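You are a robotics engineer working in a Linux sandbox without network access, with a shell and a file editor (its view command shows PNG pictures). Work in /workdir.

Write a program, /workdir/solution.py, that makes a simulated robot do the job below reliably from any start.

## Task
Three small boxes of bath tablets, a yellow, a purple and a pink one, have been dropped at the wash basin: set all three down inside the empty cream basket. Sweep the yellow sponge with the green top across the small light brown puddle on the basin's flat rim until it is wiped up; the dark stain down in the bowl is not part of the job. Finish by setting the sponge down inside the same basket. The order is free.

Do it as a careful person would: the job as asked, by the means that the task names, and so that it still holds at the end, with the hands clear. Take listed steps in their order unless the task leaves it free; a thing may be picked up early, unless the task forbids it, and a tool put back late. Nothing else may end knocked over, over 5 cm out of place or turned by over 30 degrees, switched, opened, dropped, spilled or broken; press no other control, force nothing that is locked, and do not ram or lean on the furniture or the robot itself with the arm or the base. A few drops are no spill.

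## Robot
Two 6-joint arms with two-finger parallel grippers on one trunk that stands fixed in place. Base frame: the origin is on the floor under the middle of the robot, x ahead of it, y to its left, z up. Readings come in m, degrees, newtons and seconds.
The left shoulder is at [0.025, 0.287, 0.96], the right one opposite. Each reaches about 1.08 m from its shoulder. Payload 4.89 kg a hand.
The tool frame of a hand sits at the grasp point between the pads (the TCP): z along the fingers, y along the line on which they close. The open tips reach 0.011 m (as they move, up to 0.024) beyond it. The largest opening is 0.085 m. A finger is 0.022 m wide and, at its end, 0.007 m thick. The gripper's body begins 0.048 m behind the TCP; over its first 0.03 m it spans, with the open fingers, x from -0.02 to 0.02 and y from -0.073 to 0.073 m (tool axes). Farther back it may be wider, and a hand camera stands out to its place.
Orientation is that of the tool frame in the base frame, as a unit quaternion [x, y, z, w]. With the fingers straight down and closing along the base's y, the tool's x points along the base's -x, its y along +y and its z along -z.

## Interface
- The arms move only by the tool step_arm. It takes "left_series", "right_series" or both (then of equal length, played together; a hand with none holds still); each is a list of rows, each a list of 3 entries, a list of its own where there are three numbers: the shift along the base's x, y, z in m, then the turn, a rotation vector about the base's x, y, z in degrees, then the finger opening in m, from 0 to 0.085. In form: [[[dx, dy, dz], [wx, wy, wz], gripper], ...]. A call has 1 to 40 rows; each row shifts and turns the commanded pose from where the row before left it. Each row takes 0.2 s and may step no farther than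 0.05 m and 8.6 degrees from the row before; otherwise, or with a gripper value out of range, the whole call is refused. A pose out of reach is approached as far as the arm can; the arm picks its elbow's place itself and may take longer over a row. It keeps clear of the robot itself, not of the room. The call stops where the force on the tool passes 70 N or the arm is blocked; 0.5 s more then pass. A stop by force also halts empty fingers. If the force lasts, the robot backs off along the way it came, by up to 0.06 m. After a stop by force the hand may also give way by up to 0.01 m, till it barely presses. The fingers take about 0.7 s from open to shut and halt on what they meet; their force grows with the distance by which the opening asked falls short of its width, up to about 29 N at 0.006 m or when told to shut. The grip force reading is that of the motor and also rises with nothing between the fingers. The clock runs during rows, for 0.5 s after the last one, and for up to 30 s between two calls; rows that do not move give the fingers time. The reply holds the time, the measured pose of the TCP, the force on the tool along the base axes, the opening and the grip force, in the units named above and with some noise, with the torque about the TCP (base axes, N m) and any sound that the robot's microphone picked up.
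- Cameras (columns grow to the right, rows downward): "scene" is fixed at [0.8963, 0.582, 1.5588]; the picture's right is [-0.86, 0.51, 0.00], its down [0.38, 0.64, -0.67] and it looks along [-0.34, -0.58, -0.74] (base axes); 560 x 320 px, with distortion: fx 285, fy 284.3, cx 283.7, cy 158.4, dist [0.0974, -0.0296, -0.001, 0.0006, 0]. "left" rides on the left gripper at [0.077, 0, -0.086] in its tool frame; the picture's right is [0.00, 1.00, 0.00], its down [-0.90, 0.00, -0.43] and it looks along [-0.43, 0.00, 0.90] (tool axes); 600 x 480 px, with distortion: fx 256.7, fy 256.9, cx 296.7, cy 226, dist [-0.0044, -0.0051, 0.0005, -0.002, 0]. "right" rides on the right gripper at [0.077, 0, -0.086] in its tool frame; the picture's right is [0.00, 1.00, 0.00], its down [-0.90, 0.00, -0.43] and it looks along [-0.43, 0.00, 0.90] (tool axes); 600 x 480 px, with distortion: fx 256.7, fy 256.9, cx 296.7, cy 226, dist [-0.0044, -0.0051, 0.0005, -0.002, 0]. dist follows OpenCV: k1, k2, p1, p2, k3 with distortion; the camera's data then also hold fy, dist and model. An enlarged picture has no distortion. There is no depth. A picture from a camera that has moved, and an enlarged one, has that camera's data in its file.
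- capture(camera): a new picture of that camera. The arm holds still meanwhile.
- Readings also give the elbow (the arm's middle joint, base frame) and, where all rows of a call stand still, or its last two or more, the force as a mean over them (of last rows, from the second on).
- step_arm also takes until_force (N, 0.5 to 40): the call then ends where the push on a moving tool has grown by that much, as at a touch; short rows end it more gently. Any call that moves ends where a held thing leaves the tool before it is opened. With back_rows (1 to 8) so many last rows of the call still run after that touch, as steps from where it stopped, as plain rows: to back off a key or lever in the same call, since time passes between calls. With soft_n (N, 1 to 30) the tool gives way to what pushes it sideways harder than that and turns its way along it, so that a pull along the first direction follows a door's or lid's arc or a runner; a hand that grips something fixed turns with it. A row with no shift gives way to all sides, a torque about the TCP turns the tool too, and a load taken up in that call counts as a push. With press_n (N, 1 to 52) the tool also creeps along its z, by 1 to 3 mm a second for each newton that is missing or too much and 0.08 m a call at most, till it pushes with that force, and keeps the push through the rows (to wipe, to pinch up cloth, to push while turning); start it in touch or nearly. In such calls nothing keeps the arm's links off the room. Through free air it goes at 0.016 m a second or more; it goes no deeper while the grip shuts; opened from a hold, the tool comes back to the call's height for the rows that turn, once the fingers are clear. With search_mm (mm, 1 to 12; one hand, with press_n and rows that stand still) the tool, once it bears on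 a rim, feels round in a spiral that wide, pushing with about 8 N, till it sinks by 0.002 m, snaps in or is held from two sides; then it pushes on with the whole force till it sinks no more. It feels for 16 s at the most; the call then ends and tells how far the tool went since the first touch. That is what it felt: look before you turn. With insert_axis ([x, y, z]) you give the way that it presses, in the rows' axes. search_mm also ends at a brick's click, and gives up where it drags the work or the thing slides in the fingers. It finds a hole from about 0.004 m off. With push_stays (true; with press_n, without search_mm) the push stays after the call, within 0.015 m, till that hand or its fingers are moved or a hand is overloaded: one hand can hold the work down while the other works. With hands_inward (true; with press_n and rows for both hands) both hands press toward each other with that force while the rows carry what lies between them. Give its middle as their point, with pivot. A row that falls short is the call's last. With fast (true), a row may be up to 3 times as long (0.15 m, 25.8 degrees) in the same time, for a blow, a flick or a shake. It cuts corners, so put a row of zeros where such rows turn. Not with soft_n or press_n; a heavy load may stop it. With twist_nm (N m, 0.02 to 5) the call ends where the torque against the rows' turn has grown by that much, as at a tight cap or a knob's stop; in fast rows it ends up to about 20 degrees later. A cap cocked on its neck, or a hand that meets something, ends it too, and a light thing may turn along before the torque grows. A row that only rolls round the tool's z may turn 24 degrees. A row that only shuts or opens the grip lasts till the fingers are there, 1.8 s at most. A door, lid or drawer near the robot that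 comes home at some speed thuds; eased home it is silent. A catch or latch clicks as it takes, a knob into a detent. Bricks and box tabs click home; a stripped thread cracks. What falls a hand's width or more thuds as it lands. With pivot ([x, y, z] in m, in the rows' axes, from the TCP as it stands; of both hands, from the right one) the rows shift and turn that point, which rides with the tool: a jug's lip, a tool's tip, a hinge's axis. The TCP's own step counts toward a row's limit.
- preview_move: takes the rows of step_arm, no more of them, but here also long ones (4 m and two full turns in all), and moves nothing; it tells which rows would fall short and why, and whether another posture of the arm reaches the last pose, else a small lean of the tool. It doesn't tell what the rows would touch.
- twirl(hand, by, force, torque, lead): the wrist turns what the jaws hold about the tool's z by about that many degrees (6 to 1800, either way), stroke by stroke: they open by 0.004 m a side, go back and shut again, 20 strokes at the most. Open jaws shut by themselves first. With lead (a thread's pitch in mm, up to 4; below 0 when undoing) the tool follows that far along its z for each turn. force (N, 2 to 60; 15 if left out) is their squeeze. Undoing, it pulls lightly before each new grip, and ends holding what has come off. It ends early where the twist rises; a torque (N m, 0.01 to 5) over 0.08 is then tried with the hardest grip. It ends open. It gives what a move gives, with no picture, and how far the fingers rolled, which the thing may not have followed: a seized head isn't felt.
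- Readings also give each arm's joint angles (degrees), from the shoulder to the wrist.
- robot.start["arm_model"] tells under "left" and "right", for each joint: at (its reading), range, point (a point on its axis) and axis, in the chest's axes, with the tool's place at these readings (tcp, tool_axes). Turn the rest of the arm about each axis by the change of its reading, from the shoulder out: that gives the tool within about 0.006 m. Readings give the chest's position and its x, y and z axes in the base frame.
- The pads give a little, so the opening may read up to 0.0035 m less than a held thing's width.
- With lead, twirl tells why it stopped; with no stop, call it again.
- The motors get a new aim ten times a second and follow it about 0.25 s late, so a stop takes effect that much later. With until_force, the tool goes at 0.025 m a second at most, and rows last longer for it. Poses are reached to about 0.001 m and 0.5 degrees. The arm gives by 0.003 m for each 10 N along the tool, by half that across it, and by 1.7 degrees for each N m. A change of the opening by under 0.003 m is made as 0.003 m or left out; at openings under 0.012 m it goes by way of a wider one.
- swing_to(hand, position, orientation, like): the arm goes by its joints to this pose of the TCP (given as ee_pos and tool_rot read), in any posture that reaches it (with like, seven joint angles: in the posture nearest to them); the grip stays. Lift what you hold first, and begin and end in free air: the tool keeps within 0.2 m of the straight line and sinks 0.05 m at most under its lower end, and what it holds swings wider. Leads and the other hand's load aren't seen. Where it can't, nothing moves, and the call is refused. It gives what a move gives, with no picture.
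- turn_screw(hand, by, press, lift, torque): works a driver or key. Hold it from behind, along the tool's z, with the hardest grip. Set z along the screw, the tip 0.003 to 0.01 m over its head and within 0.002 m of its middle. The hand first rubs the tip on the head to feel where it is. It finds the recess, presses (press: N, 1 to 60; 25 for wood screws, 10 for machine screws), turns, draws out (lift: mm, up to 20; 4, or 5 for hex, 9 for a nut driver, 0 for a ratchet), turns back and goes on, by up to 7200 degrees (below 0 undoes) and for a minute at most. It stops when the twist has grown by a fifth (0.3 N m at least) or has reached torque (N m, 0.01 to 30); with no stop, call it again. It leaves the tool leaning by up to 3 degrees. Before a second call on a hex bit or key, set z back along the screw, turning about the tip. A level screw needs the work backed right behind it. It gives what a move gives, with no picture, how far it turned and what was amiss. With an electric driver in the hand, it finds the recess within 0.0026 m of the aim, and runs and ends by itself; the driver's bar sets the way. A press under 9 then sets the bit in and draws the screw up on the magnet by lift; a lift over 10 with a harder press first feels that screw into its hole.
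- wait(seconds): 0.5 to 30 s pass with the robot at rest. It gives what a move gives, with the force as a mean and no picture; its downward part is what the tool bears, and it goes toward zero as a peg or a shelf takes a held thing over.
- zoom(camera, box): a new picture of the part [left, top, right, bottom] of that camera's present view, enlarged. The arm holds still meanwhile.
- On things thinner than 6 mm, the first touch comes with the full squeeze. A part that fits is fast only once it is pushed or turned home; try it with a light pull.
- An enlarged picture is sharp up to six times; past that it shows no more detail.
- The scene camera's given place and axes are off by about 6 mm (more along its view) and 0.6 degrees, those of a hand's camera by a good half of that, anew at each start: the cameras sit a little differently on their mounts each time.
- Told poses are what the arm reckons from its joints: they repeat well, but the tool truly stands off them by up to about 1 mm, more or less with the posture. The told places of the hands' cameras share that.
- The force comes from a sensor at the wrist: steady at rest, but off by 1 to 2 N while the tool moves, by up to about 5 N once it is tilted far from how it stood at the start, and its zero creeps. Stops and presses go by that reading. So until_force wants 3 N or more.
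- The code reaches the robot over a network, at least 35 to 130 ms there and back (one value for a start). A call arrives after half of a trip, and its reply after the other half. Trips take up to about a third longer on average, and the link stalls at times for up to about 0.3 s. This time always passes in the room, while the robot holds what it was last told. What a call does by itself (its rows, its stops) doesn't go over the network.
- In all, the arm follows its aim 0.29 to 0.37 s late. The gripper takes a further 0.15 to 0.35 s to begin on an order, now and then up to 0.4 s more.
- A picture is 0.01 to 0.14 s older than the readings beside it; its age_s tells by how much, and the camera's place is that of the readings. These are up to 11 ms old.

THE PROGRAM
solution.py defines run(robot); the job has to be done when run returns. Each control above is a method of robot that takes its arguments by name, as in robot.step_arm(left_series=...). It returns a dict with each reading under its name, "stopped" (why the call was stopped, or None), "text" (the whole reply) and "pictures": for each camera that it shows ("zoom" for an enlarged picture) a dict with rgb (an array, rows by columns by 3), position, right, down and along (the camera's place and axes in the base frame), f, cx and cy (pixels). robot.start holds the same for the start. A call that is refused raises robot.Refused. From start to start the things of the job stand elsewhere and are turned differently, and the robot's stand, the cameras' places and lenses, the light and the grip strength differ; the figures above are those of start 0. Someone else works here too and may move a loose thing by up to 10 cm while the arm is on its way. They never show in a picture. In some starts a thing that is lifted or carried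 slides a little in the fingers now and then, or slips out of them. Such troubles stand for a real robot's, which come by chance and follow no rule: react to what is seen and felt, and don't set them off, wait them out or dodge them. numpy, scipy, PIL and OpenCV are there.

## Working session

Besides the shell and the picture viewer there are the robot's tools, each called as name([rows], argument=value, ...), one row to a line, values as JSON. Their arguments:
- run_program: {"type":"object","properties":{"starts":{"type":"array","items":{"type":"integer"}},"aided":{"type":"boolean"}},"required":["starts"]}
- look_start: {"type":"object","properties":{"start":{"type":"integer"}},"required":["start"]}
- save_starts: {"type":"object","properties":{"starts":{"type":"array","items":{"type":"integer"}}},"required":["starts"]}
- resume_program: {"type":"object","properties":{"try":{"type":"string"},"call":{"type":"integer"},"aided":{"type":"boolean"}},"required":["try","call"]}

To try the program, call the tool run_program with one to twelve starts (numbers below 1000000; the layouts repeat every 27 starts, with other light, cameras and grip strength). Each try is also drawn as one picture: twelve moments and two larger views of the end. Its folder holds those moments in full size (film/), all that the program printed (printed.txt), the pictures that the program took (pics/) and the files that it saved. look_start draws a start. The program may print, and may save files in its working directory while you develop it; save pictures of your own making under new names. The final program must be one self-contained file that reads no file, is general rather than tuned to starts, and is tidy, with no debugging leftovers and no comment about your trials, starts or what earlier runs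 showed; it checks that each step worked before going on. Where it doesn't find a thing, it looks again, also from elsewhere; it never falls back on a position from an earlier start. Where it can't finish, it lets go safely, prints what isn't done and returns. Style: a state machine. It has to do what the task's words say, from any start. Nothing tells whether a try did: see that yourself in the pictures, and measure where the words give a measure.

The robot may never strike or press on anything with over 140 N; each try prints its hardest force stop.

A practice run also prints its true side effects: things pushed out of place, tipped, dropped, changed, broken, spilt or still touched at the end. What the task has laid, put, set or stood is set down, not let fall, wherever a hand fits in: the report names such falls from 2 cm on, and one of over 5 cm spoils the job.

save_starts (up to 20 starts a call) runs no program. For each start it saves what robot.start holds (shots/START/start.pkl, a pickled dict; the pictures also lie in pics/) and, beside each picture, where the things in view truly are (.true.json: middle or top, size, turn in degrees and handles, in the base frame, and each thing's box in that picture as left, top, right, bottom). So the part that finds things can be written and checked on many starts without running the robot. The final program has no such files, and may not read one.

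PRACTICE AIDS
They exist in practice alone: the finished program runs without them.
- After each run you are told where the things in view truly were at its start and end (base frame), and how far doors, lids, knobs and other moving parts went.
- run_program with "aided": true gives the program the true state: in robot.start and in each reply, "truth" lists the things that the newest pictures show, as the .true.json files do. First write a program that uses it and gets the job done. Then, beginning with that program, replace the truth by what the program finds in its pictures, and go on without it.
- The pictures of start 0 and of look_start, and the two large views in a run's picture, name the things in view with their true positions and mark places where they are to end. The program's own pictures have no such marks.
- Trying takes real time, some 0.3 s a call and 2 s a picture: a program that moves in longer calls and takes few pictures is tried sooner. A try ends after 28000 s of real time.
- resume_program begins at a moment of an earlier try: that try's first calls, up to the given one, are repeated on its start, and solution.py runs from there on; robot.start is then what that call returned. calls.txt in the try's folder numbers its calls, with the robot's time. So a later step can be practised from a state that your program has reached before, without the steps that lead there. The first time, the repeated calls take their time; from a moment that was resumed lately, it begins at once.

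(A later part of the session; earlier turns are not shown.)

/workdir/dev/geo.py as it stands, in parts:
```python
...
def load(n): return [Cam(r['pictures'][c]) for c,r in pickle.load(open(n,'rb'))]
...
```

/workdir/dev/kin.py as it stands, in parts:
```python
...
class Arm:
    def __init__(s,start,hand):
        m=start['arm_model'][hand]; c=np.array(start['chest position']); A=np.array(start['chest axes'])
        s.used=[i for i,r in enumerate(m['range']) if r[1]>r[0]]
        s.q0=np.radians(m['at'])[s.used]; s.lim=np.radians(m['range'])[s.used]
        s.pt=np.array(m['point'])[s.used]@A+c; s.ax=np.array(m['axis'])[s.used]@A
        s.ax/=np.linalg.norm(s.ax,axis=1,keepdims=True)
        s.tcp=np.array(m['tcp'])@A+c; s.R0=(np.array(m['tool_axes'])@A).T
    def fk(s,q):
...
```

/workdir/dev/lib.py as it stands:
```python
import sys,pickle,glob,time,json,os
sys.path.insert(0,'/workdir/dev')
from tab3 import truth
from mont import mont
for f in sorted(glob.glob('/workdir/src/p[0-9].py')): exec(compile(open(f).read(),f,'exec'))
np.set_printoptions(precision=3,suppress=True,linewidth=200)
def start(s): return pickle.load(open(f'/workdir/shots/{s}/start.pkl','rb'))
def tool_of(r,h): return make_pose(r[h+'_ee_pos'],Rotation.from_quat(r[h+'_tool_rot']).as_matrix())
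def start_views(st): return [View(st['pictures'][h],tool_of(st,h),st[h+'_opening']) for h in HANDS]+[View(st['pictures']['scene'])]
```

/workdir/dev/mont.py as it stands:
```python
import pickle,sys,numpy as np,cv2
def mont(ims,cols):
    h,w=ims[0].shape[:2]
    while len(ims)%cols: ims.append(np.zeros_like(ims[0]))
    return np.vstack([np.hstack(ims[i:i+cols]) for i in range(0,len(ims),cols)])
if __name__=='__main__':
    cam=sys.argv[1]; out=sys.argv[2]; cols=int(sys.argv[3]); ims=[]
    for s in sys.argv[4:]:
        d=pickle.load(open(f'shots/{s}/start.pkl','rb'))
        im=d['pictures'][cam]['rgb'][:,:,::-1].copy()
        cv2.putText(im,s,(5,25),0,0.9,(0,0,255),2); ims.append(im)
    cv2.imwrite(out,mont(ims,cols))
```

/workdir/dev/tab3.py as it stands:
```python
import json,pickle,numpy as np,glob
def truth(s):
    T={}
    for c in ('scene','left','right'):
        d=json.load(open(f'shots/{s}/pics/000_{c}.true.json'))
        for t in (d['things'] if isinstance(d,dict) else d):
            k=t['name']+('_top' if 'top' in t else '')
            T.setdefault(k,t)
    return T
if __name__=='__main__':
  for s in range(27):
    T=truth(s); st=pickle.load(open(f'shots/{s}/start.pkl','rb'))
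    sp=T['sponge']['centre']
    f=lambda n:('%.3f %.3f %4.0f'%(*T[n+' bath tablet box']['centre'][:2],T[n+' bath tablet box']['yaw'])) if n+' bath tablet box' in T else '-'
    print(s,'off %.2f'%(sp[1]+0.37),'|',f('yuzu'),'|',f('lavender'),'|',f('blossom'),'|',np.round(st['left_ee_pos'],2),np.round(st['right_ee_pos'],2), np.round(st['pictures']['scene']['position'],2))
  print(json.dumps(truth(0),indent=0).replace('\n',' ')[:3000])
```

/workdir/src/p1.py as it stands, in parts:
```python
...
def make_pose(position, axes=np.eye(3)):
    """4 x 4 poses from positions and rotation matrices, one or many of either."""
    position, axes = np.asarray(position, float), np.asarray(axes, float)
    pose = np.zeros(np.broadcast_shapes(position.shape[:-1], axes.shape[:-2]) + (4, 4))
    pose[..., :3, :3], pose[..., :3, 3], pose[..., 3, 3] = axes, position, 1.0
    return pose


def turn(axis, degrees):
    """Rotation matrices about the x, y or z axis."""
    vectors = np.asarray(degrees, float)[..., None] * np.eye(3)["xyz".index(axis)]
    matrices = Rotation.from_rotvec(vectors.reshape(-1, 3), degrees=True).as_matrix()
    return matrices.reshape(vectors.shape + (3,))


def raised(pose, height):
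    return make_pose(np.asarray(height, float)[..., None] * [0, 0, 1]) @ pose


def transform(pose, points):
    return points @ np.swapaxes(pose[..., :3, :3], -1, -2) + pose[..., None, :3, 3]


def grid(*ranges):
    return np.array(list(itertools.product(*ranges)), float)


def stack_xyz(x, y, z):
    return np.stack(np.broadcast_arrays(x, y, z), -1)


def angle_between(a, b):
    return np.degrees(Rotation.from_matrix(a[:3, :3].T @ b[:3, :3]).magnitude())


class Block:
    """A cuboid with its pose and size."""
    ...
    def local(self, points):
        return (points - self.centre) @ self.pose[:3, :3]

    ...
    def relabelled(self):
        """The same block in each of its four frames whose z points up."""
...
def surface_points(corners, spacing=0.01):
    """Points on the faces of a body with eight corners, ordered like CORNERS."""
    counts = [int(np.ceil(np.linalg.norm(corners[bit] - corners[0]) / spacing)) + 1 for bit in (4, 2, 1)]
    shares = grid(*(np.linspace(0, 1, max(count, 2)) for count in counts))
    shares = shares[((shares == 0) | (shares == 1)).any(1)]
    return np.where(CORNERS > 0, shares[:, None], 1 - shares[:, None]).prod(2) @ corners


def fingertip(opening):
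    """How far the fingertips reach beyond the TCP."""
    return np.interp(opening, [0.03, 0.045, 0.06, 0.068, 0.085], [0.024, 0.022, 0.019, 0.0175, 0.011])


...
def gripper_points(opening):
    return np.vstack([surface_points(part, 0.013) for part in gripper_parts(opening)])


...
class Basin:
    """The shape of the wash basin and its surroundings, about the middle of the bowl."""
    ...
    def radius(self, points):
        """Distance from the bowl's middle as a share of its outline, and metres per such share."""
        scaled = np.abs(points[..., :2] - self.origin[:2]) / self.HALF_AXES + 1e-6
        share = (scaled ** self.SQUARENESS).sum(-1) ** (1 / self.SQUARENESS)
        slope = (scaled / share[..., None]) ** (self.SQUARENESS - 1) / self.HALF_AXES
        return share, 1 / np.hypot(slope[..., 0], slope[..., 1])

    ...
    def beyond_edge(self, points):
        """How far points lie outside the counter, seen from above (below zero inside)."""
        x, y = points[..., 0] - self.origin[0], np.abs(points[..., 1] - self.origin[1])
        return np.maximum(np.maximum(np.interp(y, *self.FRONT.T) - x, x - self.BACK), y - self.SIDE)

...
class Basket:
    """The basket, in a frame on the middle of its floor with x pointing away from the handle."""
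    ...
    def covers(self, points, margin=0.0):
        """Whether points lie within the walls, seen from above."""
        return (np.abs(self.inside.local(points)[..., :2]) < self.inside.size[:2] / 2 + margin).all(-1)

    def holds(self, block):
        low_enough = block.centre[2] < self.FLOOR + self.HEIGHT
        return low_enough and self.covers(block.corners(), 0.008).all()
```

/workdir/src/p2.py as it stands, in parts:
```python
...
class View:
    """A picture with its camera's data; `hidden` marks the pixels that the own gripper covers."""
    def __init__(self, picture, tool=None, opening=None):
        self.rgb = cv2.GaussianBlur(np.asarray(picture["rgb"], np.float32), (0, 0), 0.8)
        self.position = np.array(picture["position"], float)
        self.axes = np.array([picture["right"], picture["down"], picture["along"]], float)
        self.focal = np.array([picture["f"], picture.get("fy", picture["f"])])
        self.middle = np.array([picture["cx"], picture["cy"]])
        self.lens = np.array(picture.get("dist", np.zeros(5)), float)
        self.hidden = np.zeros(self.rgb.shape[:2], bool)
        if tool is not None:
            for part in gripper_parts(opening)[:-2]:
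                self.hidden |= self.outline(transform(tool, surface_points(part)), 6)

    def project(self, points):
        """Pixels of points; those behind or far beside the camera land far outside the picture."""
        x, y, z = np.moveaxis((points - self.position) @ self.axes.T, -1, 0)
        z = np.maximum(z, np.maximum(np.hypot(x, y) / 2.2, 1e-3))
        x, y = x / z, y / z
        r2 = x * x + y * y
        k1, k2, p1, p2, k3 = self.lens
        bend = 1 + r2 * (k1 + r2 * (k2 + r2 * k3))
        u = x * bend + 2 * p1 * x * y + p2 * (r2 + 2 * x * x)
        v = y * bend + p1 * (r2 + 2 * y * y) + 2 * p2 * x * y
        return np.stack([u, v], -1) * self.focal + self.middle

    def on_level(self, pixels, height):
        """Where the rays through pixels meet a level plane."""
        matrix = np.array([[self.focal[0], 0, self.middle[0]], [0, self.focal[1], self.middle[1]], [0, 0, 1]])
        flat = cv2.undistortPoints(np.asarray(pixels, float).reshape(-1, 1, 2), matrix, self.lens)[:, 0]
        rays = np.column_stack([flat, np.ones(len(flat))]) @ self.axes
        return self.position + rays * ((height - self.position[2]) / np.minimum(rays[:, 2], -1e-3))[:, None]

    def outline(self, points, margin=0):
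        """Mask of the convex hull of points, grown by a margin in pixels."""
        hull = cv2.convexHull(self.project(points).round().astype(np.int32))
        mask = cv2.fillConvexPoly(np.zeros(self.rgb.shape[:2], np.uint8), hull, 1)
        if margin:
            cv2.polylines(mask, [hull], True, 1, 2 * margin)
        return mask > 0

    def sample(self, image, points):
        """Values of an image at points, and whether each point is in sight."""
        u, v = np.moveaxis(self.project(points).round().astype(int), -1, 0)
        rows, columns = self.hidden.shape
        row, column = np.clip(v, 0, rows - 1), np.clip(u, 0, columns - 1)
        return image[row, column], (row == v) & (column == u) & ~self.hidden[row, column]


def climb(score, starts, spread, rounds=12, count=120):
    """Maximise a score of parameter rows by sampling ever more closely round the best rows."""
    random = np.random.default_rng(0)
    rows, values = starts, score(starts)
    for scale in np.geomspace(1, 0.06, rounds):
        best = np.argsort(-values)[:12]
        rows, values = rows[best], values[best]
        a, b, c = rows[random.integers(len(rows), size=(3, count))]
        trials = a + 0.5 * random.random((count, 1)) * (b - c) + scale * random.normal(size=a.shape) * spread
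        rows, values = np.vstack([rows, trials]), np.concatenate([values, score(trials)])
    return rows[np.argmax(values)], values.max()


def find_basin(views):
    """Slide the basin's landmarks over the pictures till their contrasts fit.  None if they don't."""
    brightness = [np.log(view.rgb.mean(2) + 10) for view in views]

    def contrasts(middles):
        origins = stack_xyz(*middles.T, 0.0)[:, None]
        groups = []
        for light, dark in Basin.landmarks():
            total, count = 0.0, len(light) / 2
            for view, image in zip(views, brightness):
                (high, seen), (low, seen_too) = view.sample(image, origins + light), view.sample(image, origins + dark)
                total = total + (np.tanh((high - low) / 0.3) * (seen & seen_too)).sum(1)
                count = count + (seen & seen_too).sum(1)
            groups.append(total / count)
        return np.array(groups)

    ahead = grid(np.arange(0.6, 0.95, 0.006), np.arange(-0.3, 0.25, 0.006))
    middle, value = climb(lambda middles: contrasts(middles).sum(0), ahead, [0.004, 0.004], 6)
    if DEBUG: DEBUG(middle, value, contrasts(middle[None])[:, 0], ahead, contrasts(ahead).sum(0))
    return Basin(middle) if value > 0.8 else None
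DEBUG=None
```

View /workdir/dev/m1.png

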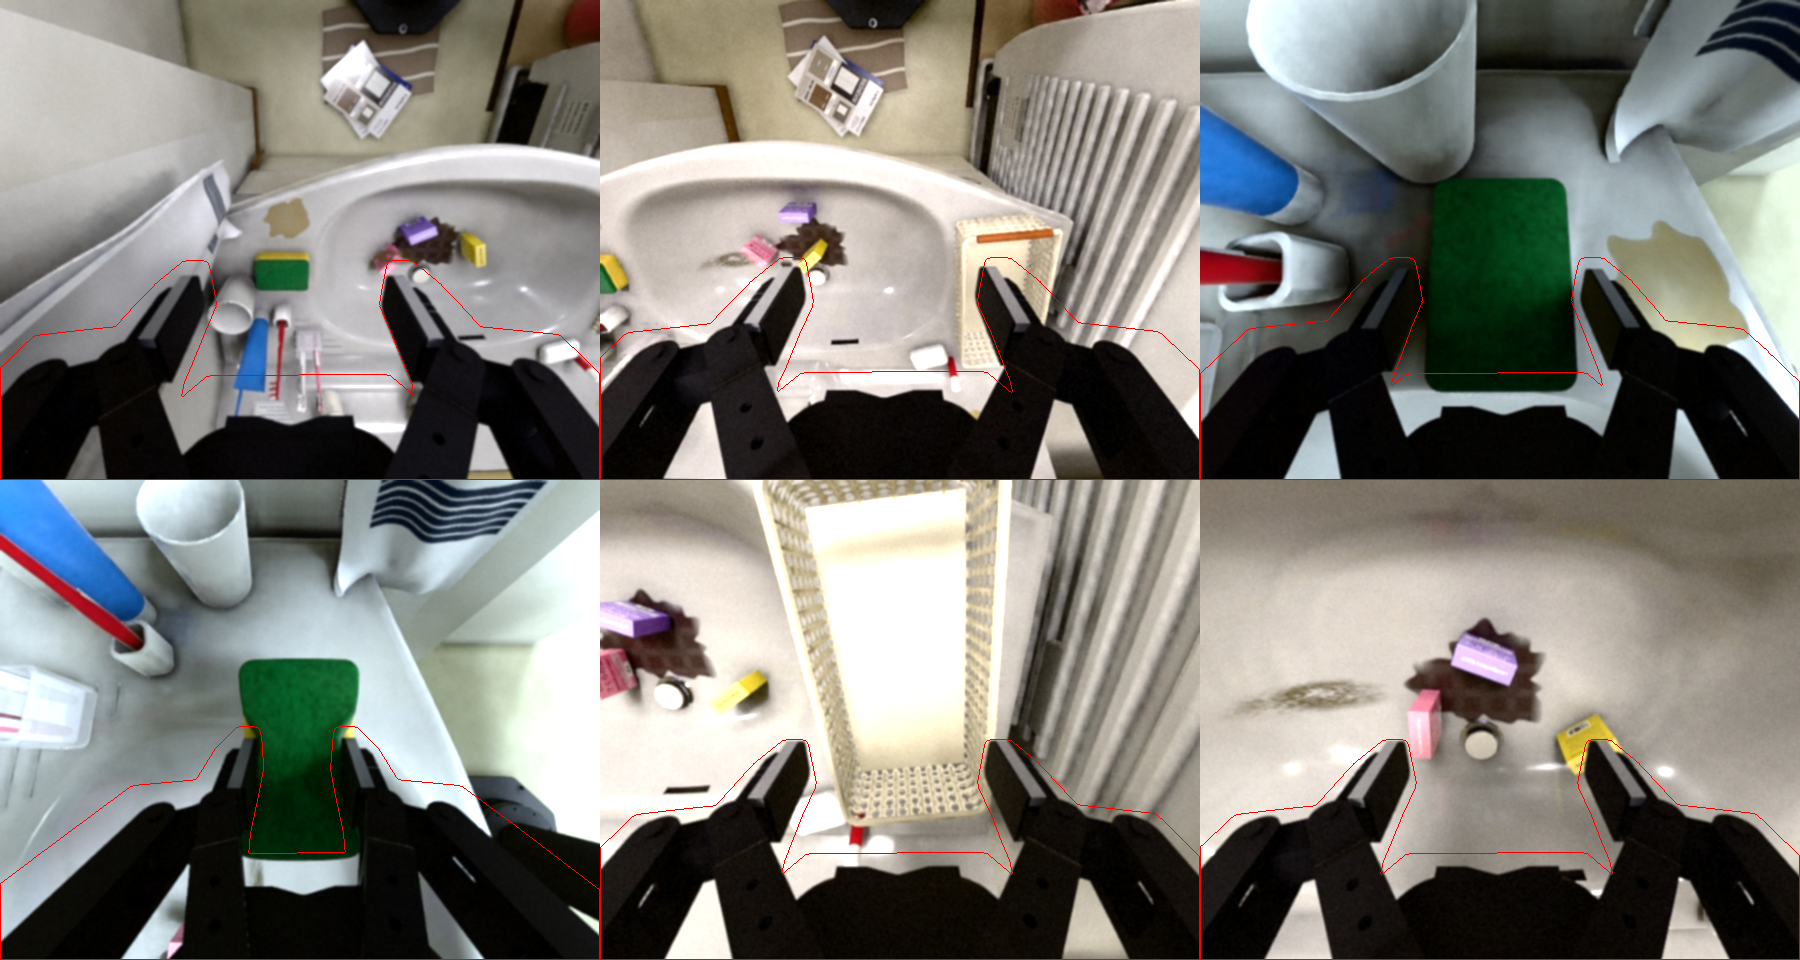

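```bash
cd /workdir; python - <<'E'
s=open('src/p2.py').read()
s=s.replace("""        z = np.maximum(z, np.maximum(np.hypot(x, y) / 2.2, 1e-3))
        x, y = x / z, y / z
        r2 = x * x + y * y
""","""        z = np.maximum(z, np.maximum(np.hypot(x, y) / 5, 1e-3))
        x, y = x / z, y / z
        r2 = np.minimum(x * x + y * y, 2.5)
""")
s=s.replace("""        self.hidden = np.zeros(self.rgb.shape[:2], bool)
""","""        self.hidden = np.zeros(self.rgb.shape[:2], bool)
        self.colour = {}
""")
s=s.replace("""

def climb(""",'''
    def sort_colours(self, basin, basket):
        """Balance the picture on the basin's grey and sort its pixels into the job's colours."""
        spots = grid(np.arange(-0.24, 0.22, 0.01), np.arange(-0.48, 0.49, 0.01), [0]) + basin.origin
        spots = spots[basin.beyond_edge(spots) < 0]
        spots[:, 2] = basin.height(spots)
        rgb, seen = self.sample(self.rgb, spots)
        if basket is not None:
            seen &= ~self.sample(self.outline(basket.inside.corners(), 8), spots)[0]
        rgb = rgb[seen] if seen.sum() > 30 else self.rgb[~self.hidden][::50]
        rgb = rgb[rgb.mean(1) >= 0.6 * np.median(rgb.mean(1))] + 1
        cast = np.median(rgb / rgb.mean(1, keepdims=True), 0)
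        balanced = (self.rgb / (cast * np.median(rgb.mean(1)))).astype(np.float32)
        hue, vivid, light = cv2.split(cv2.cvtColor(balanced, cv2.COLOR_RGB2HSV))

        def tone(first, last, saturation, value):
            return ((hue - first) % 360 < last - first) & (vivid > saturation) & (light > value) & ~self.hidden

        yellow = tone(47, 70, 0.33, 0.3) | tone(38, 70, 0.6, 0.3)
        green = tone(95, 170, 0.35, 0.1)
        self.colour = {"yellow box": yellow, "purple box": tone(245, 298, 0.14, 0.25),
                       "pink box": tone(315, 356, 0.13, 0.45), SPONGE: green | yellow | tone(70, 95, 0.5, 0.2),
                       "green": green, "handle": tone(12, 36, 0.5, 0.3),
                       "cream": tone(35, 68, 0.065, 0.4) & ~yellow, "puddle": tone(28, 52, 0.17, 0.45) & ~yellow,
                       "stain": (light < 0.55) & ~self.hidden}
        if DEBUG: self.hsv = hue, vivid, light

    def blobs(self, mask, least):
        """Pixel lists of the mask's patches, the largest first."""
        mask = cv2.morphologyEx(mask.astype(np.uint8), cv2.MORPH_OPEN, np.ones((3, 3), np.uint8))
        _, labels, stats, _ = cv2.connectedComponentsWithStats(mask)
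        areas = stats[1:, cv2.CC_STAT_AREA]
        return [np.argwhere(labels == i + 1)[:, ::-1] for i in np.argsort(-areas)[:6] if areas[i] >= least]


class Silhouette:
    """Compares the outlines of posed blocks with a patch of colour round some points of a view."""

    def __init__(self, view, patch, unknown, around, cells=80):
        self.view = view
        pixels = view.project(around)
        self.low = np.clip(pixels.min(0), 0, patch.shape[::-1]).astype(int)
        high = np.clip(pixels.max(0), 0, patch.shape[::-1]).astype(int)
        if (high - self.low < 8).any():
            self.low, high, patch, unknown = np.zeros(2, int), (8, 8), np.zeros_like(patch), np.ones_like(patch)
        window = np.s_[self.low[1]:high[1], self.low[0]:high[0]]
        self.cell = (high - self.low) / cells
        gap = int(self.cell.max() * cells / 60) * 2 + 3
        inside = cv2.morphologyEx(patch[window].astype(np.uint8), cv2.MORPH_CLOSE, np.ones((gap, gap), np.uint8)) > 0
        layers = np.dstack([inside, ~inside & ~unknown[window]]).astype(np.float32)
        layers = cv2.resize(layers, (cells, cells), interpolation=cv2.INTER_AREA) * self.cell.prod()
        self.sums = np.pad(layers.cumsum(1), ((0, 0), (1, 1), (0, 0)), "edge")
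        self.sums[:, 0] = 0
        self.area = layers[..., 0].sum()

    def overlap(self, corners):
        """For each set of corners: the pixels within its outline that are, and are not, the patch's."""
        cells = len(self.sums)
        at = ((self.view.project(corners) + 0.5 - self.low) / self.cell).astype(np.float32)
        a, b, rows = at[:, EDGES[:, 0], None], at[:, EDGES[:, 1], None], np.arange(cells)
        along = (rows.astype(np.float32) + 0.5 - a[..., 1]) / (b[..., 1] - a[..., 1] + 1e-4)
        crossing, crosses = a[..., 0] + along * (b[..., 0] - a[..., 0]), (along >= 0) & (along <= 1)
        left = np.where(crosses, crossing, cells).min(1)
        right = np.maximum(np.where(crosses, crossing, 0).max(1), left)
        whole, part = np.divmod(np.clip([left, right], 0, cells), 1)
        whole, part = whole.astype(int), part[..., None]
        sums = self.sums[rows, whole] * (1 - part) + self.sums[rows, whole + 1] * part
        return (sums[1] - sums[0]).sum(1)


def likeness(silhouettes, corners):
    """Intersection over union of block outlines and colour patches, all views taken together."""
    hits, misses = sum(silhouette.overlap(corners) for silhouette in silhouettes).T
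    return hits / (sum(silhouette.area for silhouette in silhouettes) + misses + 20)


def climb(''')
s=s.replace("    if DEBUG: DEBUG(middle, value, contrasts(middle[None])[:, 0], ahead, contrasts(ahead).sum(0))\n","")
s=s.replace("value > 0.8 else None\nDEBUG=None\n","value > 1.2 else None\nDEBUG=None\n")
s+='''

class World:
    """What is known of the room, and the ways to learn it from views."""

    def __init__(self, basin):
        self.basin, self.basket, self.things = basin, None, {}
        self.stain = np.empty((0, 3))

    def obstacles(self, but):
        loose = [block for name, block in self.things.items() if name != but]
        return self.basin.fittings + (self.basket.walls if self.basket else []) + loose

    def in_basket(self, name):
        return name in self.things and self.basket.holds(self.things[name])

    def support(self, points):
        height = self.basin.height(points)
        return np.where(self.basket.covers(points), Basket.FLOOR, height) if self.basket else height

    def resting(self, places, size):
        """Poses of a block that stands at these rows of x, y and yaw on whatever is there."""
        poses = make_pose(stack_xyz(places[:, 0], places[:, 1], 0.0), turn("z", places[:, 2]))
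        feet = self.support(transform(poses, CORNERS[::2] * size))
        slope = feet @ CORNERS[::2, :2] / size[:2]
        tilt = Rotation.from_rotvec(np.arctan(stack_xyz(slope[:, 1], -slope[:, 0], 0.0))).as_matrix()
        poses[:, :3, :3] = poses[:, :3, :3] @ tilt
        poses[:, 2, 3] = feet.mean(1) + size[2] / 2 / tilt[:, 2, 2]
        return poses

    def silhouette(self, view, name, centre):
        """A thing's colour round a place; what might stand in front of it counts neither way."""
        patch, unknown = view.colour[name].copy(), view.hidden.copy()
        for other in set(THINGS) - {name}:
            unknown |= cv2.dilate(view.colour[other].astype(np.uint8), np.ones((3, 3), np.uint8)) > view.colour[name]
            if {name, other} == {SPONGE, "yellow box"} and other in self.things:
                shared = view.outline(self.things[other].corners(), 3) & view.colour["yellow box"]
                patch, unknown = patch & ~shared, unknown | shared
        if self.basket and self.basket.covers(centre) and centre[2] < Basket.FLOOR + Basket.HEIGHT:
            for wall in self.basket.walls:
                if wall.gap(np.linspace(view.position, centre, 200)).min() < 0.02:
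                    unknown |= view.outline(wall.corners(), 2)
        return Silhouette(view, patch, unknown, centre + CORNERS * 1.5 * SIZE[name].max())

    def guesses(self, name, views):
        """Rough places of a thing: where the rays through its patches meet the basin."""
        places = [self.things[name].centre] if name in self.things else []
        levels = np.arange(Basin.RIM + 0.03, Basin.FLOOR, -0.004)
        for view in views:
            patch = view.colour["green" if name == SPONGE else name]
            if name == "yellow box" and SPONGE in self.things:
                patch = patch & ~view.outline(self.things[SPONGE].corners(), 4)
            for pixels in view.blobs(patch, 25):
                ray = view.on_level(np.tile(pixels.mean(0), (len(levels), 1)), levels)
                place = ray[np.argmax(ray[:, 2] < self.support(ray) + 0.025)]
                distance = np.linalg.norm(place - view.position)
                large = len(pixels) * (distance / view.focal[0]) ** 2 > 2e-4
                fresh = all(np.linalg.norm(place - other) > 0.025 for other in places)
                if large and fresh and self.basin.beyond_edge(place) < 0.01:
                    places.append(place)
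        return places[:5]

    def fit_thing(self, name, views, guess):
        """The block that explains a thing's colour near a guess best, and how well."""
        silhouettes = [self.silhouette(view, name, guess) for view in views]
        if sum(silhouette.area for silhouette in silhouettes) < 60:
            return None, 0.0
        steps = np.linspace(-0.02, 0.02, 5)
        starts = grid(guess[0] + steps, guess[1] + steps, np.arange(0, 180, 15))
        fits = []
        for height in np.unique(SIZE[name]):
            size = np.roll(SIZE[name], 2 - int(np.argmax(SIZE[name] == height)))
            place, value = climb(lambda rows: likeness(silhouettes, transform(self.resting(rows, size), CORNERS * size)),
                                 starts, [0.006, 0.006, 9])
            fits.append((Block(self.resting(place[None], size)[0], size), value))
        best = max(fits, key=lambda fit: fit[1])
        if best[1] < 0.8:  # it may lean on something, or lie on another thing
            for block, _ in fits:
                free, value = adjust(silhouettes, block, [0.008, 0.008, 0.012, 12, 12, 12], 20)
                if value - 0.08 > best[1]:
                    best = free, value - 0.08
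        return best

    def find_thing(self, name, views):
        """Update a thing's place from the views.  False if they don't show it."""
        fits = [self.fit_thing(name, views, guess) for guess in self.guesses(name, views)]
        block, value = max(fits, key=lambda fit: fit[1], default=(None, 0.0))
        if DEBUG: DEBUG("thing", name, block, value, views)
        if value > 0.6:
            self.things[name] = block
        return value > 0.6

    def find_held(self, name, view, expected):
        """The block between the fingers, sought near where it is expected; None if it isn't there."""
        silhouettes = [self.silhouette(view, name, expected.centre)]
        block, value = adjust(silhouettes, expected, [0.006, 0.002, 0.006, 0, 8, 0], 14)
        if DEBUG: DEBUG("held", name, block, value, [view])
        return block if value > 0.6 else None

    def find_basket(self, view):
        """Update the basket's place from its brown handle and cream outline.  False if it isn't seen."""
        starts = [self.basket.place] if self.basket else []
        for pixels in view.blobs(view.colour["handle"], 60):
            rod = view.on_level(pixels, Basket.FLOOR + np.mean(Basket.HANDLE[4:]))[:, :2]
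            middle, sides, angle = cv2.minAreaRect(rod.astype(np.float32))
            if 0.05 < max(sides) < 0.13 and min(sides) < 0.03:
                for yaw in angle + 90 * (sides[0] > sides[1]) + np.array([0, 180]):
                    starts.append([*(middle - np.mean(Basket.HANDLE[:2]) * turn("z", yaw)[:2, 0]), yaw])
        model = Basket(0, 0, 0)
        body = model.inside.corners() + CORNERS * [2 * Basket.WALL, 2 * Basket.WALL, 0]
        handle = model.walls[-1].corners()
        rows, columns = np.indices(view.hidden.shape)
        on_counter = self.basin.beyond_edge(view.on_level(np.dstack([columns, rows]), Basin.RIM)) < 0
        unknown = view.hidden | ~on_counter.reshape(rows.shape) | view.colour["handle"]
        for name in THINGS:
            unknown = unknown | view.colour[name]
        best, best_value = None, 0.6
        for start in starts:
            near = Basket(*start).pose
            if self.basin.beyond_edge(near[:3, 3]) > 0:
                continue
            cream = Silhouette(view, view.colour["cream"] & ~unknown, unknown,
                               transform(near, body + CORNERS * [0.05, 0.05, 0]), 160)
            brown = Silhouette(view, view.colour["handle"], view.hidden, transform(near, handle + CORNERS * 0.04))

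            def score(places):
                poses = make_pose(stack_xyz(places[:, 0], places[:, 1], Basket.FLOOR), turn("z", places[:, 2]))
                return 0.85 * likeness([cream], transform(poses, body)) + 0.15 * likeness([brown], transform(poses, handle))

            place, value = climb(score, np.array([start], float), [0.006, 0.006, 2.5], count=80)
            if value > best_value:
                best, best_value = Basket(*place), value
        if DEBUG: DEBUG("basket", "", best, best_value, [view])
        self.basket = best or self.basket
        return best is not None

    def find_puddle(self, view):
        """The wet points of the flat rim and the points of it that the view shows, 2 mm apart."""
        x, y = np.meshgrid(np.arange(-0.25, 0.2, 0.002), np.arange(-0.45, 0.45, 0.002), indexing="ij")
        points = stack_xyz(x, y, Basin.RIM) + self.basin.origin
        covered = view.outline(self.basket.inside.corners(), 10)
        for block in self.things.values():
            covered |= view.outline(block.corners(), 5)
        wet, seen = view.sample(view.colour["puddle"], points)
        seen &= ~view.sample(covered, points)[0]
        seen &= (self.basin.radius(points)[0] > 1) & (self.basin.beyond_edge(points) < -0.006)
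        patches = view.blobs(wet & seen, 10)
        return [points[cells[:, 1], cells[:, 0]] for cells in patches], points[seen]

    def find_stain(self, view):
        points = grid(np.arange(-0.14, 0.14, 0.008), np.arange(-0.21, 0.21, 0.008), [Basin.FLOOR]) + self.basin.origin
        dark, seen = view.sample(view.colour["stain"], points)
        self.stain = points[dark & seen & (self.basin.height(points) < Basin.FLOOR + 0.01)]


def adjust(silhouettes, block, spread, rounds):
    """Shift and turn a block in its own frame to fit the silhouettes, no farther than needed."""
    def poses(rows):
        return block.pose @ make_pose(rows[:, :3], Rotation.from_rotvec(rows[:, 3:], degrees=True).as_matrix())

    def score(rows):
        moved = np.linalg.norm(rows / np.maximum(spread, 1e-6), axis=1)
        return likeness(silhouettes, transform(poses(rows), CORNERS * block.size)) - 0.012 * moved

    starts = np.vstack([np.zeros(6), np.random.default_rng(1).normal(size=(300, 6)) * 1.5 * np.array(spread)])
    row, value = climb(score, starts, spread, rounds)
    return Block(poses(row[None])[0], block.size), value
'''
open('src/p2.py','w').write(s)
E
cat > src/p3.py <<'E'


# ------------------------------------------------------------------ moving

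class Trouble(Exception):
    """A step did not go as planned."""


class Arm:
    """One arm: its kinematics, its latest readings and its plain motions."""

    def __init__(self, robot, hand):
        self.robot, self.hand = robot, hand
        model = robot.start["arm_model"][hand]
        chest, chest_axes = np.array(robot.start["chest position"]), np.array(robot.start["chest axes"])
        self.used = [i for i, (low, high) in enumerate(model["range"]) if high > low]
        self.home = np.radians(model["at"])[self.used]
        self.limits = np.radians(model["range"])[self.used]
        self.pivots = np.array(model["point"])[self.used] @ chest_axes + chest
        self.axes = np.array(model["axis"])[self.used] @ chest_axes
        self.home_tool = make_pose(np.array(model["tcp"]) @ chest_axes + chest,
                                   (np.array(model["tool_axes"]) @ chest_axes).T)
        self.opening = MAX_OPENING  # as asked; `width` is the opening as read
        self.read(robot.start)

    def read(self, reply):
        self.tool = make_pose(reply[f"{self.hand}_ee_pos"], Rotation.from_quat(reply[f"{self.hand}_tool_rot"]).as_matrix())
        self.joints = np.radians(reply[f"{self.hand}_joint angles"])[self.used]
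        self.width = reply[f"{self.hand}_opening"]

    def forward(self, joints):
        """Tool poses, joint points and joint axes for rows of joint angles."""
        motion, pivots, axes = make_pose(np.zeros((len(joints), 3))), [], []
        for pivot, axis, angle in zip(self.pivots, self.axes, (joints - self.home).T):
            pivots.append(motion[:, :3, :3] @ pivot + motion[:, :3, 3])
            axes.append(motion[:, :3, :3] @ axis)
            rotation = Rotation.from_rotvec(angle[:, None] * axis).as_matrix()
            motion = motion @ make_pose(pivot - rotation @ pivot, rotation)
        return motion @ self.home_tool, np.stack(pivots, 1), np.stack(axes, 1)

    def solve(self, tools, seeds=None):
        """Joint angles for tool poses, in the arm's present posture, and which poses they reach."""
        joints = np.array(np.broadcast_to(self.home if seeds is None else seeds, (len(tools), 6)))
        open_rows = np.arange(len(tools))
        for _ in range(24):
            now, pivots, axes = self.forward(joints[open_rows])
            twist = Rotation.from_matrix(tools[open_rows, :3, :3] @ np.swapaxes(now[:, :3, :3], 1, 2)).as_rotvec()
            error = np.hstack([tools[open_rows, :3, 3] - now[:, :3, 3], 0.3 * twist])
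            effect = np.concatenate([np.cross(axes, now[:, None, :3, 3] - pivots), 0.3 * axes], 2)
            step = np.linalg.solve(effect @ np.swapaxes(effect, 1, 2) + 1e-5 * np.eye(6), effect @ error[..., None])[..., 0]
            joints[open_rows] += step / np.maximum(1, np.abs(step).max(1, keepdims=True) / 0.4)
            joints[:, 2] = np.maximum(joints[:, 2], 0.3)  # keep the elbow a little bent
            open_rows = open_rows[np.linalg.norm(error, axis=1) > 3e-4]
            if not len(open_rows):
                break
        joints[:, 5] = (joints[:, 5] + np.pi) % (2 * np.pi) - np.pi
        reached = ((joints > self.limits[:, 0] + 0.03) & (joints < self.limits[:, 1] - 0.03)).all(1)
        reached &= np.sin(joints[:, 4]) > 0.4
        reached[open_rows] = False
        return joints, reached

    def spheres(self, joints):
        """Centres and radii of spheres that fill the links; the last one holds the gripper."""
        tools, pivots, _ = self.forward(joints)
        _, shoulder, elbow, wrist1, wrist2, _ = np.moveaxis(pivots, 1, 0)
        tcp, ahead = tools[:, :3, 3], tools[:, :3, 2]
        inward, wrist3 = wrist2 - wrist1, tcp - 0.242 * ahead
        links = [(shoulder, elbow + inward, 0.058, 6), (elbow + inward / 2, elbow, 0.06, 2), (elbow, wrist1, 0.045, 11),
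                 (wrist1 - 0.18 * inward, wrist2, 0.045, 6), (wrist2 - 0.2 * (wrist3 - wrist2), wrist3, 0.045, 4),
                 (wrist3 - 0.02 * ahead, tcp - 0.115 * ahead, 0.041, 8), (tcp - 0.06 * ahead, tcp, 0.1, 1)]
        centres = np.concatenate([np.linspace(a, b, count, axis=1) for a, b, _, count in links], 1)
        return centres, np.concatenate([np.full(count, radius) for _, _, radius, count in links])

    def swing(self, start, end, step, eased=False):
        """Joint angles on the straight way between two postures, about `step` of travel apart."""
        tools = self.forward(np.linspace(start, end, 9))[0]
        travel = max(np.linalg.norm(np.diff(tools[:, :3, 3], axis=0), axis=1).max() * 8,
                     max(angle_between(a, b) for a, b in zip(tools, tools[1:])) * 8 * 0.0045)
        share = np.linspace(0, 1, int(travel / step * (1.5 if eased else 1)) + 3)[1:]
        return start + np.outer(share * share * (3 - 2 * share) if eased else share, end - start), travel

    def follow(self, tools, **options):
        """Lead the tool through poses, one a row.  Returns why it was stopped, or None."""
        poses = np.concatenate([self.tool[None], tools])
        shifts = np.diff(poses[:, :3, 3], axis=0)
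        turns = Rotation.from_matrix(poses[1:, :3, :3] @ np.swapaxes(poses[:-1, :3, :3], 1, 2)).as_rotvec(degrees=True)
        rows = [[shift, twist, float(self.opening)] for shift, twist in zip(shifts.tolist(), turns.tolist())]
        for first in range(0, len(rows), 40):
            reply = self.robot.step_arm(**{f"{self.hand}_series": rows[first:first + 40]}, **options)
            self.read(reply)
            if reply["stopped"]:
                return reply["stopped"]
        return None

    def travel(self, tools):
        """Follow poses through free air and make sure of arriving."""
        stopped = self.follow(tools)
        if stopped:
            raise Trouble(f"the {self.hand} arm was stopped: {stopped}")
        if np.linalg.norm(self.tool[:3, 3] - tools[-1][:3, 3]) > 0.006 or angle_between(self.tool, tools[-1]) > 3:
            raise Trouble(f"the {self.hand} arm fell short")

    def line(self, tool, step):
        """Poses on the straight way to a pose that is turned hardly at all from the present one."""
        count = int(np.linalg.norm(tool[:3, 3] - self.tool[:3, 3]) / step) + 1
        return make_pose(np.linspace(self.tool[:3, 3], tool[:3, 3], count + 1)[1:], tool[:3, :3])

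    def rise(self, height):
        self.travel(self.line(raised(self.tool, height), 0.01))

    def feel_to(self, tool, step):
        """Go straight to a pose but stop at a touch.  Returns why it was stopped, or None."""
        return self.follow(self.line(tool, step), until_force=4.0)

    def set_fingers(self, opening):
        self.opening = opening
        self.follow(np.repeat(self.tool[None], 6, 0))

    def view(self, reply=None):
        reply = reply or self.robot.capture(camera=self.hand)
        return View(reply["pictures"][self.hand], self.tool, self.width)


class Grip:
    """How a thing sits in a hand: its frame (z up, y from pad to pad) as seen from the tool."""

    LEANS = (0, 16, -16, 22, -22, 30, -30, 38, -38)

    def __init__(self, pose, size):
        self.pose, self.size, self.width = pose, size, size[1]
        self.tool_in_thing = np.linalg.inv(pose)
        self.lean = np.degrees(np.arccos(np.clip(-pose[2, 2], -1, 1)))
        self.wide, self.loose = min(self.width + 0.025, MAX_OPENING), self.width + 0.008
        self.squeeze = self.width * 2 / 3

    def body(self):
        """Points of the thing in the tool frame, less the sole on which it will stand."""
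        corners = CORNERS * self.size
        corners[::2, 2] += 0.012
        return transform(self.pose, surface_points(corners))

    @classmethod
    def options(cls, name, size):
        """The grips from above on a thing whose y side fits between the fingers."""
        grips = []
        for lean in cls.LEANS if size[1] < 0.07 else ():
            axes = turn("y", 180 + lean)
            depth = min(0.018 if name == SPONGE else 0.026, size[2] - 0.005 - 0.011 * abs(axes[0, 2]))
            tips = np.array([-depth / 2 * np.tan(np.radians(lean)), 0, size[2] / 2 - depth])
            reach = fingertip(size[1] * (2 / 3 if name == SPONGE else 1))
            grips.append(cls(np.linalg.inv(make_pose(tips - reach * axes[:, 2], axes)), size))
        return grips


class Planner:
    """Chooses grips, places and ways by the room that they leave round hand, arm and load."""

    HOVER = 0.085  # a hand comes down on a thing or a place from this height
    AMPLE, ENOUGH, LEAST = 0.012, 0.007, 0.002  # clearances
    BOX_SLOTS = [(0.054, 0.04), (0.054, 0.005), (0.054, -0.03)]  # abreast in the far half of the basket
    FLAT_SLOT = (-0.052, 0.0)

    def __init__(self, world, arms):
        self.world, self.arms = world, arms

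    def room_for(self, poses, points, name, limit):
        """The least distance of a posed body from everything but the named thing, up to a limit."""
        cloud = transform(poses, points)
        room = np.minimum(self.world.basin.gap(cloud).min(1) + 0.006, limit)
        reach = np.linalg.norm(points, axis=1).max() + limit
        for block in self.world.obstacles(name):
            near = block.gap(poses[:, :3, 3]) < reach
            if near.any():
                room[near] = np.minimum(room[near], block.gap(cloud[near]).min(1))
        return room

    def clearance(self, arm, joints, points, name, limit):
        """Like room_for, for an arm in these postures with these points on its tool."""
        centres, radii = arm.spheres(joints)
        other, = (each for each in self.arms.values() if each is not arm)
        theirs, their_radii = other.spheres(other.joints[None])
        apart = np.linalg.norm(centres[:, :, None] - theirs[0], axis=-1) - radii[:, None] - their_radii
        gaps = [shape.gap(centres[:, :-1]) - radii[:-1] for shape in self.world.obstacles(name) + [self.world.basin]]
        links = np.minimum(np.min(gaps, (0, 2)) - 0.004, apart.min((1, 2)) - 0.02)
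        return np.minimum(links, self.room_for(arm.forward(joints)[0], points, name, limit))

    def shaft(self, arm, tools, points, name, heights=(0, HOVER, 0.025, 0.055)):
        """The clearance of tool poses and of the way straight up from them; -1 out of reach."""
        room, joints = np.full(len(tools), self.AMPLE), np.tile(arm.home, (len(tools), 1))
        for height in heights:
            alive = np.flatnonzero(room > 0)
            if len(alive):
                joints[alive], reached = arm.solve(raised(tools[alive], height), joints[alive])
                room[alive[~reached]], alive = -1, alive[reached]
            if len(alive):
                room[alive] = np.minimum(room[alive], self.clearance(arm, joints[alive], points, name, self.AMPLE))
        return room

    def room_to_take(self, arm, name, grips, poses):
        """Clearance for each grip (rows) on the thing in each pose (columns)."""
        tools = np.array([poses @ grip.tool_in_thing for grip in grips])
        room = self.shaft(arm, tools.reshape(-1, 4, 4), gripper_points(grips[0].wide), name)
        return room.reshape(len(grips), -1)

    def room_to_put(self, arm, name, grips, poses):
        """Clearance for setting the thing down with each grip (rows) in each pose (columns)."""
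        tools = np.array([poses @ grip.tool_in_thing for grip in grips])
        room = self.shaft(arm, tools.reshape(-1, 4, 4), gripper_points(grips[0].loose), name)
        return np.minimum(room.reshape(len(grips), -1), self.room_beside(name, grips[0], poses))

    def room_beside(self, name, grip, poses):
        return self.room_for(poses, transform(grip.tool_in_thing, grip.body()), name, self.AMPLE)

    def basket_places(self, name, grips):
        """For each grip, the best pose for the thing in the basket and the clearance there."""
        basket, arm, size = self.world.basket, self.arms["left"], grips[0].size

        def on_floor(spots, yaws):
            return np.array([basket.pose @ make_pose([u, v, size[2] / 2], turn("z", yaw))
                             for u, v in spots for yaw in yaws])

        standing = name != SPONGE and size[2] > size.min()
        slots = np.array(self.BOX_SLOTS if standing else [self.FLAT_SLOT])
        nudges = np.array([(0, 0), (0, -0.003), (0, 0.003), (-0.005, 0), (0.005, 0)])
        usual = on_floor((slots[:, None] + nudges).reshape(-1, 2), (90, -90))
        flat_tops = [block for other, block in self.world.things.items() if other != name
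                     and basket.holds(block) and block.corners()[:, 2].max() < Basket.FLOOR + 0.035]
        on_top = [raised(on_floor([basket.inside.local(block.centre)[:2] * [1, share] for share in (1, 0.6)], (90, -90)),
                         block.corners()[:, 2].max() - Basket.FLOOR) for block in flat_tops]
        anywhere = on_floor(grid(np.arange(-0.09, 0.091, 0.01), np.arange(-0.04, 0.041, 0.01)), (90, -90, 0, 180))
        rooms, poses = np.full(len(grips), -1.0), np.tile(usual[0], (len(grips), 1, 1))
        for choice in [usual] + on_top + [anywhere]:
            choice = choice[self.room_beside(name, grips[0], choice) > max(rooms.max(), self.LEAST)]
            if len(choice):
                room = self.room_to_put(arm, name, grips, choice)
                best = np.argmax(np.minimum(room, 0.009) + 0.1 * room - 3e-3 * np.linspace(0, 1, len(choice)), 1)
                room = room[np.arange(len(grips)), best]
                poses[room > rooms], rooms = choice[best][room > rooms], np.maximum(room, rooms)
            if rooms.max() >= 0.005:
                break
        return rooms, poses

    def lanes(self, puddle, size, yaw):
        """Poses of the sponge at the far and near ends of the strokes that cover the puddle."""
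        (near, right), (far, left) = puddle[:, :2].min(0), puddle[:, :2].max(0)
        inset = min(size[0] / 2 - 0.015, (left - right) / 2)
        lanes = np.linspace(left - inset, right + inset, int((left - right - 2 * inset) / (0.45 * size[0])) + 2)
        ends = [[(x, y, Basin.RIM + size[2] / 2) for x in (max(far + 0.025, near + 0.07), near + 0.012)] for y in lanes]
        return make_pose(ends, turn("z", yaw))

    def wiping_lanes(self, puddle, grips):
        """For each grip of the right hand, the best strokes over the puddle and their clearance."""
        choices = np.array([self.lanes(puddle, grips[0].size, yaw) for yaw in (90, -90, 75, -75, 105, -105)])
        room = self.room_to_put(self.arms["right"], SPONGE, grips, choices.reshape(-1, 4, 4))
        room = room.reshape(len(grips), len(choices), -1).min(2)
        return room.max(1), choices[np.argmax(room - 1e-4 * np.arange(len(choices)), 1)]

    def room_to_use(self, name, grips, puddle):
        """Clearance of each grip for wiping the puddle or, if none is given, for the basket."""
        return (self.basket_places(name, grips) if puddle is None else self.wiping_lanes(puddle, grips))[0]

    def handovers(self, name, size, puddle):
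        """Poses on the bowl's clean floor from which the hand that needs the thing can use it."""
        world, taker = self.world, self.arms["left" if puddle is None else "right"]
        spots = grid(np.arange(-0.09, 0.07, 0.025), np.arange(-0.15, 0.16, 0.025), [0]) + world.basin.origin
        spots[:, 2] = Basin.FLOOR + size[2] / 2
        half = np.hypot(*size[:2]) / 2
        level = (world.basin.PROFILE[1, 0] - world.basin.radius(spots)[0]) * world.basin.radius(spots)[1] - 0.8 * half
        free = np.min([block.gap(spots) for block in world.obstacles(name)], 0) - half
        clean = np.linalg.norm(spots[:, None, :2] - world.stain[:, :2], axis=-1).min(1, initial=1) - half
        merit = np.minimum(free, 0.05) + np.minimum(clean, 0.01) * (2 if name == SPONGE else 0.2)
        merit -= 0.02 * np.linalg.norm(spots[:, :2] - taker.pivots[0, :2], axis=1)
        spots = spots[np.argsort(np.where(level > 0, -merit, np.inf))[:6]]
        poses = make_pose(spots[:, None], turn("z", np.arange(0, 360, 20))).reshape(-1, 4, 4)
        room = np.full(len(poses), -1.0)
        for quarter in range(4):
            frames = poses @ make_pose([0, 0, 0], turn("z", 90 * quarter))
            if quarter < 2:
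                options = Grip.options(name, size[[quarter, 1 - quarter, 2]])
                use = self.room_to_use(name, options, puddle) if options else []
                kept = [i for i in np.argsort(use)[::-1][:3] if use[i] > self.LEAST]
                for side in (frames, frames @ make_pose([0, 0, 0], turn("z", 180))) if kept else ():
                    take = self.room_to_take(taker, name, [options[i] for i in kept], side)
                    room = np.maximum(room, np.minimum(take, use[kept, None]).max(0))
        return poses[room > self.LEAST], room[room > self.LEAST]

    def handover_places(self, arm, name, grips, puddle):
        """For each grip, the best handover pose and the clearance of putting and taking it there."""
        poses, onward = self.handovers(name, grips[0].size, puddle)
        if not len(poses):
            return np.full(len(grips), -1.0), [None] * len(grips)
        room = np.minimum(self.room_to_put(arm, name, grips, poses), onward)
        upright = np.array([(poses @ grip.tool_in_thing)[:, :2, 0] for grip in grips]) @ -arm.tool[:2, 0]
        best = np.argmax(room - 1e-3 * np.linspace(0, 1, len(poses)) - 2e-4 * upright, 1)
        return room[np.arange(len(grips)), best], poses[best]

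    def grasp(self, arm, name, judge):
        """The best tool pose and grip to take a thing with, given a judge of what the grip is good for."""
        best, best_merit = None, -np.inf
        frames = self.world.things[name].relabelled()
        for pair in (frames[:2], frames[2:]):
            grips = Grip.options(name, pair[0].size)
            poses = np.array([frame.pose for frame in pair])
            take = self.room_to_take(arm, name, grips, poses) if grips else np.zeros((0, 2))
            kept = np.flatnonzero((take > self.LEAST).any(1))
            for i, use in zip(kept, judge([grips[i] for i in kept]) if len(kept) else ()):
                for pose, room in zip(poses, take[i]):
                    tool = pose @ grips[i].tool_in_thing
                    merit = min(room, use) + 0.2 * (room + use) - 3e-5 * grips[i].lean - 1e-5 * angle_between(tool, arm.tool)
                    if min(room, use) > self.LEAST and merit > best_merit:
                        best, best_merit = Grasp(arm, tool, grips[i], min(room, use)), merit
        return best

    def route(self, arm, goal, points, name):
        """Postures that lead to a pose, over raised points if the straight way is tight."""
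        hub = self.world.basin.origin + [-0.1, 0.06 if arm.hand == "left" else -0.08, 1.0]
        layers = [[arm.tool], raised(arm.tool, [0.05, 0.12, 0.2]), make_pose(hub, [arm.tool[:3, :3], goal[:3, :3]]),
                  raised(goal, [0.05, 0.12, 0.2]), [goal]]
        joints, reached = arm.solve(np.concatenate(layers), arm.joints)
        if not reached[-1]:
            raise Trouble(f"the {arm.hand} arm can't reach there")
        joints[0] = arm.solve(arm.tool[None], arm.joints)[0][0] if reached[0] else arm.joints
        layer_of = np.repeat(np.arange(len(layers)), [len(layer) for layer in layers])
        ways = {0: (0.0, np.inf, [0])}  # per posture: cost, least clearance, postures on the way
        for end in np.flatnonzero(reached[1:]) + 1:
            choices = []
            for start, (cost, least, way) in ways.items():
                if layer_of[start] < layer_of[end]:
                    steps, travel = arm.swing(joints[start], joints[end], 0.02)
                    room = self.clearance(arm, steps, points, name, 0.035)
                    tight = travel * np.mean((0.035 - room) ** 2) / 0.01 ** 2 + 50 * np.maximum(0.006 - room, 0).sum()
                    choices.append((cost + travel + 0.05 + tight, min(least, room.min()), way + [end]))
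            ways[end] = min(choices)
        _, least, way = ways[len(joints) - 1]
        if DEBUG: DEBUG("route", arm.hand, way, least, None)
        if least < min(self.clearance(arm, joints[:1], points, name, 0.035)[0] - 0.002, 0.0):
            raise Trouble(f"no free way for the {arm.hand} arm")
        return joints[way]


class Grasp:
    """A planned grasp: the arm, its tool pose, the grip that this gives and the least clearance."""

    def __init__(self, arm, tool, grip, room):
        self.arm, self.tool, self.grip, self.room = arm, tool, grip, room
E
cat > dev/a3.py <<'E'
exec(open('/workdir/dev/lib.py').read())
NAMES={'yellow box':'yuzu','purple box':'lavender','pink box':'blossom'}
class Fake:
    def __init__(s,st): s.start=st
def setup(s):
    st=start(s); T=truth(s); off=T['sponge']['centre'][1]+0.37
    w=World(Basin([0.775,-0.018+off])); w.basket=Basket(0.775,0.355+off,6)
    for n,k in NAMES.items():
        t=T[k+' bath tablet box']; w.things[n]=Block(make_pose(t['centre'],turn('z',t['yaw'])),t['size'])
    w.things[SPONGE]=Block(make_pose(T['sponge']['centre']),[0.06,0.09,0.032])
    w.stain=grid(np.arange(0.71,0.85,0.01),np.arange(-0.1,0.06,0.01)+off,[0.643])
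    arms={h:Arm(Fake(st),h) for h in HANDS}
    for h,p in (('left',(-0.2,0.27,1.1)),('right',(-0.255,-0.242,1.08))):
        a=arms[h]; a.tool=make_pose(w.basin.origin+p,turn('y',180-15*(h=='right'))); a.joints=a.solve(a.tool[None])[0][0]
    return w,arms,Planner(w,arms),off
if __name__=='__main__':
  for s in map(int,sys.argv[1:]):
    w,arms,P,off=setup(s); L,R=arms['left'],arms['right']
    puddle=grid([0.615,0.69],np.array([-0.40,-0.32])+off,[0.79])
    if s==0:
        for lean in Grip.LEANS:
            g=[x for x in Grip.options('pink box',SIZE['pink box']) if abs(x.lean-abs(lean))<.1][int(lean<0)]
            print(lean,[P.room_to_put(L,'x',[g],np.array([w.basket.pose@make_pose([u,v,.03],turn('z',y)) for y in (90,-90)]))[0]*1000 for u,v in P.BOX_SLOTS])
        gs=Grip.options(SPONGE,SIZE[SPONGE]); print('sponge basket',P.room_to_use(SPONGE,gs,None)*1000,'wipe',P.room_to_use(SPONGE,gs,puddle)*1000)
    line=f'{s}'
    for n in BOXES:
        t=time.time(); g=P.grasp(L,n,lambda gs:P.room_to_use(n,gs,None))
        line+=f' | {n[:4]} '+(f'L {g.room*1000:.0f} lean {g.grip.lean:.0f}' if g else 'none')+f' {time.time()-t:.1f}s'
        if not g or g.room<P.ENOUGH:
            t=time.time(); g=P.grasp(R,n,lambda gs:P.handover_places(R,n,gs,None)[0])
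            line+=' R '+(f'{g.room*1000:.0f} w{g.grip.width} lean {g.grip.lean:.0f}' if g else 'none')+f' {time.time()-t:.1f}s'
        if g:
            if g.arm is L: w.things[n]=Block(P.basket_places(n,[g.grip])[1][0],g.grip.size)
            else: del w.things[n]
    t=time.time(); g=P.grasp(R,SPONGE,lambda gs:P.room_to_use(SPONGE,gs,puddle))
    line+=' | sp '+(f'{g.room*1000:.0f} lean {g.grip.lean:.0f}' if g else 'none')+f' {time.time()-t:.1f}s'
    if g: t=time.time(); r,p=P.handover_places(R,SPONGE,[g.grip],None); line+=f' {r*1000} {p[0][:2,3]-[0,off]} {time.time()-t:.1f}s'
    print(line,flush=True)
E
python dev/a3.py 0 1 2 10
```

```text
0 [array([-40.932, -40.932]), array([-38.585, -38.581]), array([-10.279, -10.283])]
16 [array([-47.147, -12.721]), array([-48.469,  12.   ]), array([-49.798,  11.998])]
-16 [array([-12.718, -47.155]), array([ 12.   , -48.477]), array([ 11.998, -49.806])]
22 [array([-53.176,   9.111]), array([-55.02 ,  10.816]), array([-56.884,   8.121])]
-22 [array([  9.111, -53.186]), array([ 10.816, -55.03 ]), array([  8.121, -56.894])]
30 [array([-64.028,   7.718]), array([-66.598,  10.   ]), array([-69.224,   4.399])]
-30 [array([  7.718, -64.043]), array([ 10.   , -66.612]), array([  4.399, -69.238])]
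38 [array([-77.681,   6.099]), array([-81.013,   9.288]), array([-77.109,   2.294])]
-38 [array([  3.578, -77.699]), array([  9.288, -81.031]), array([  2.294, -77.027])]
sponge basket [-25.566  11.     11.     10.265  10.265  10.046  10.046   1.167   1.167] wipe [-83.882 -53.451 -53.453 -32.163 -32.165  -5.898  -5.899  12.     12.   ]Traceback (most recent call last):
  File "/workdir/dev/a3.py", line 37, in <module>
    if g: t=time.time(); r,p=P.handover_places(R,SPONGE,[g.grip],None); line+=f' {r*1000} {p[0][:2,3]-[0,off]} {time.time()-t:.1f}s'
                                                                                           ~~~~^^^^^^
TypeError: 'NoneType' object is not subscriptable
```

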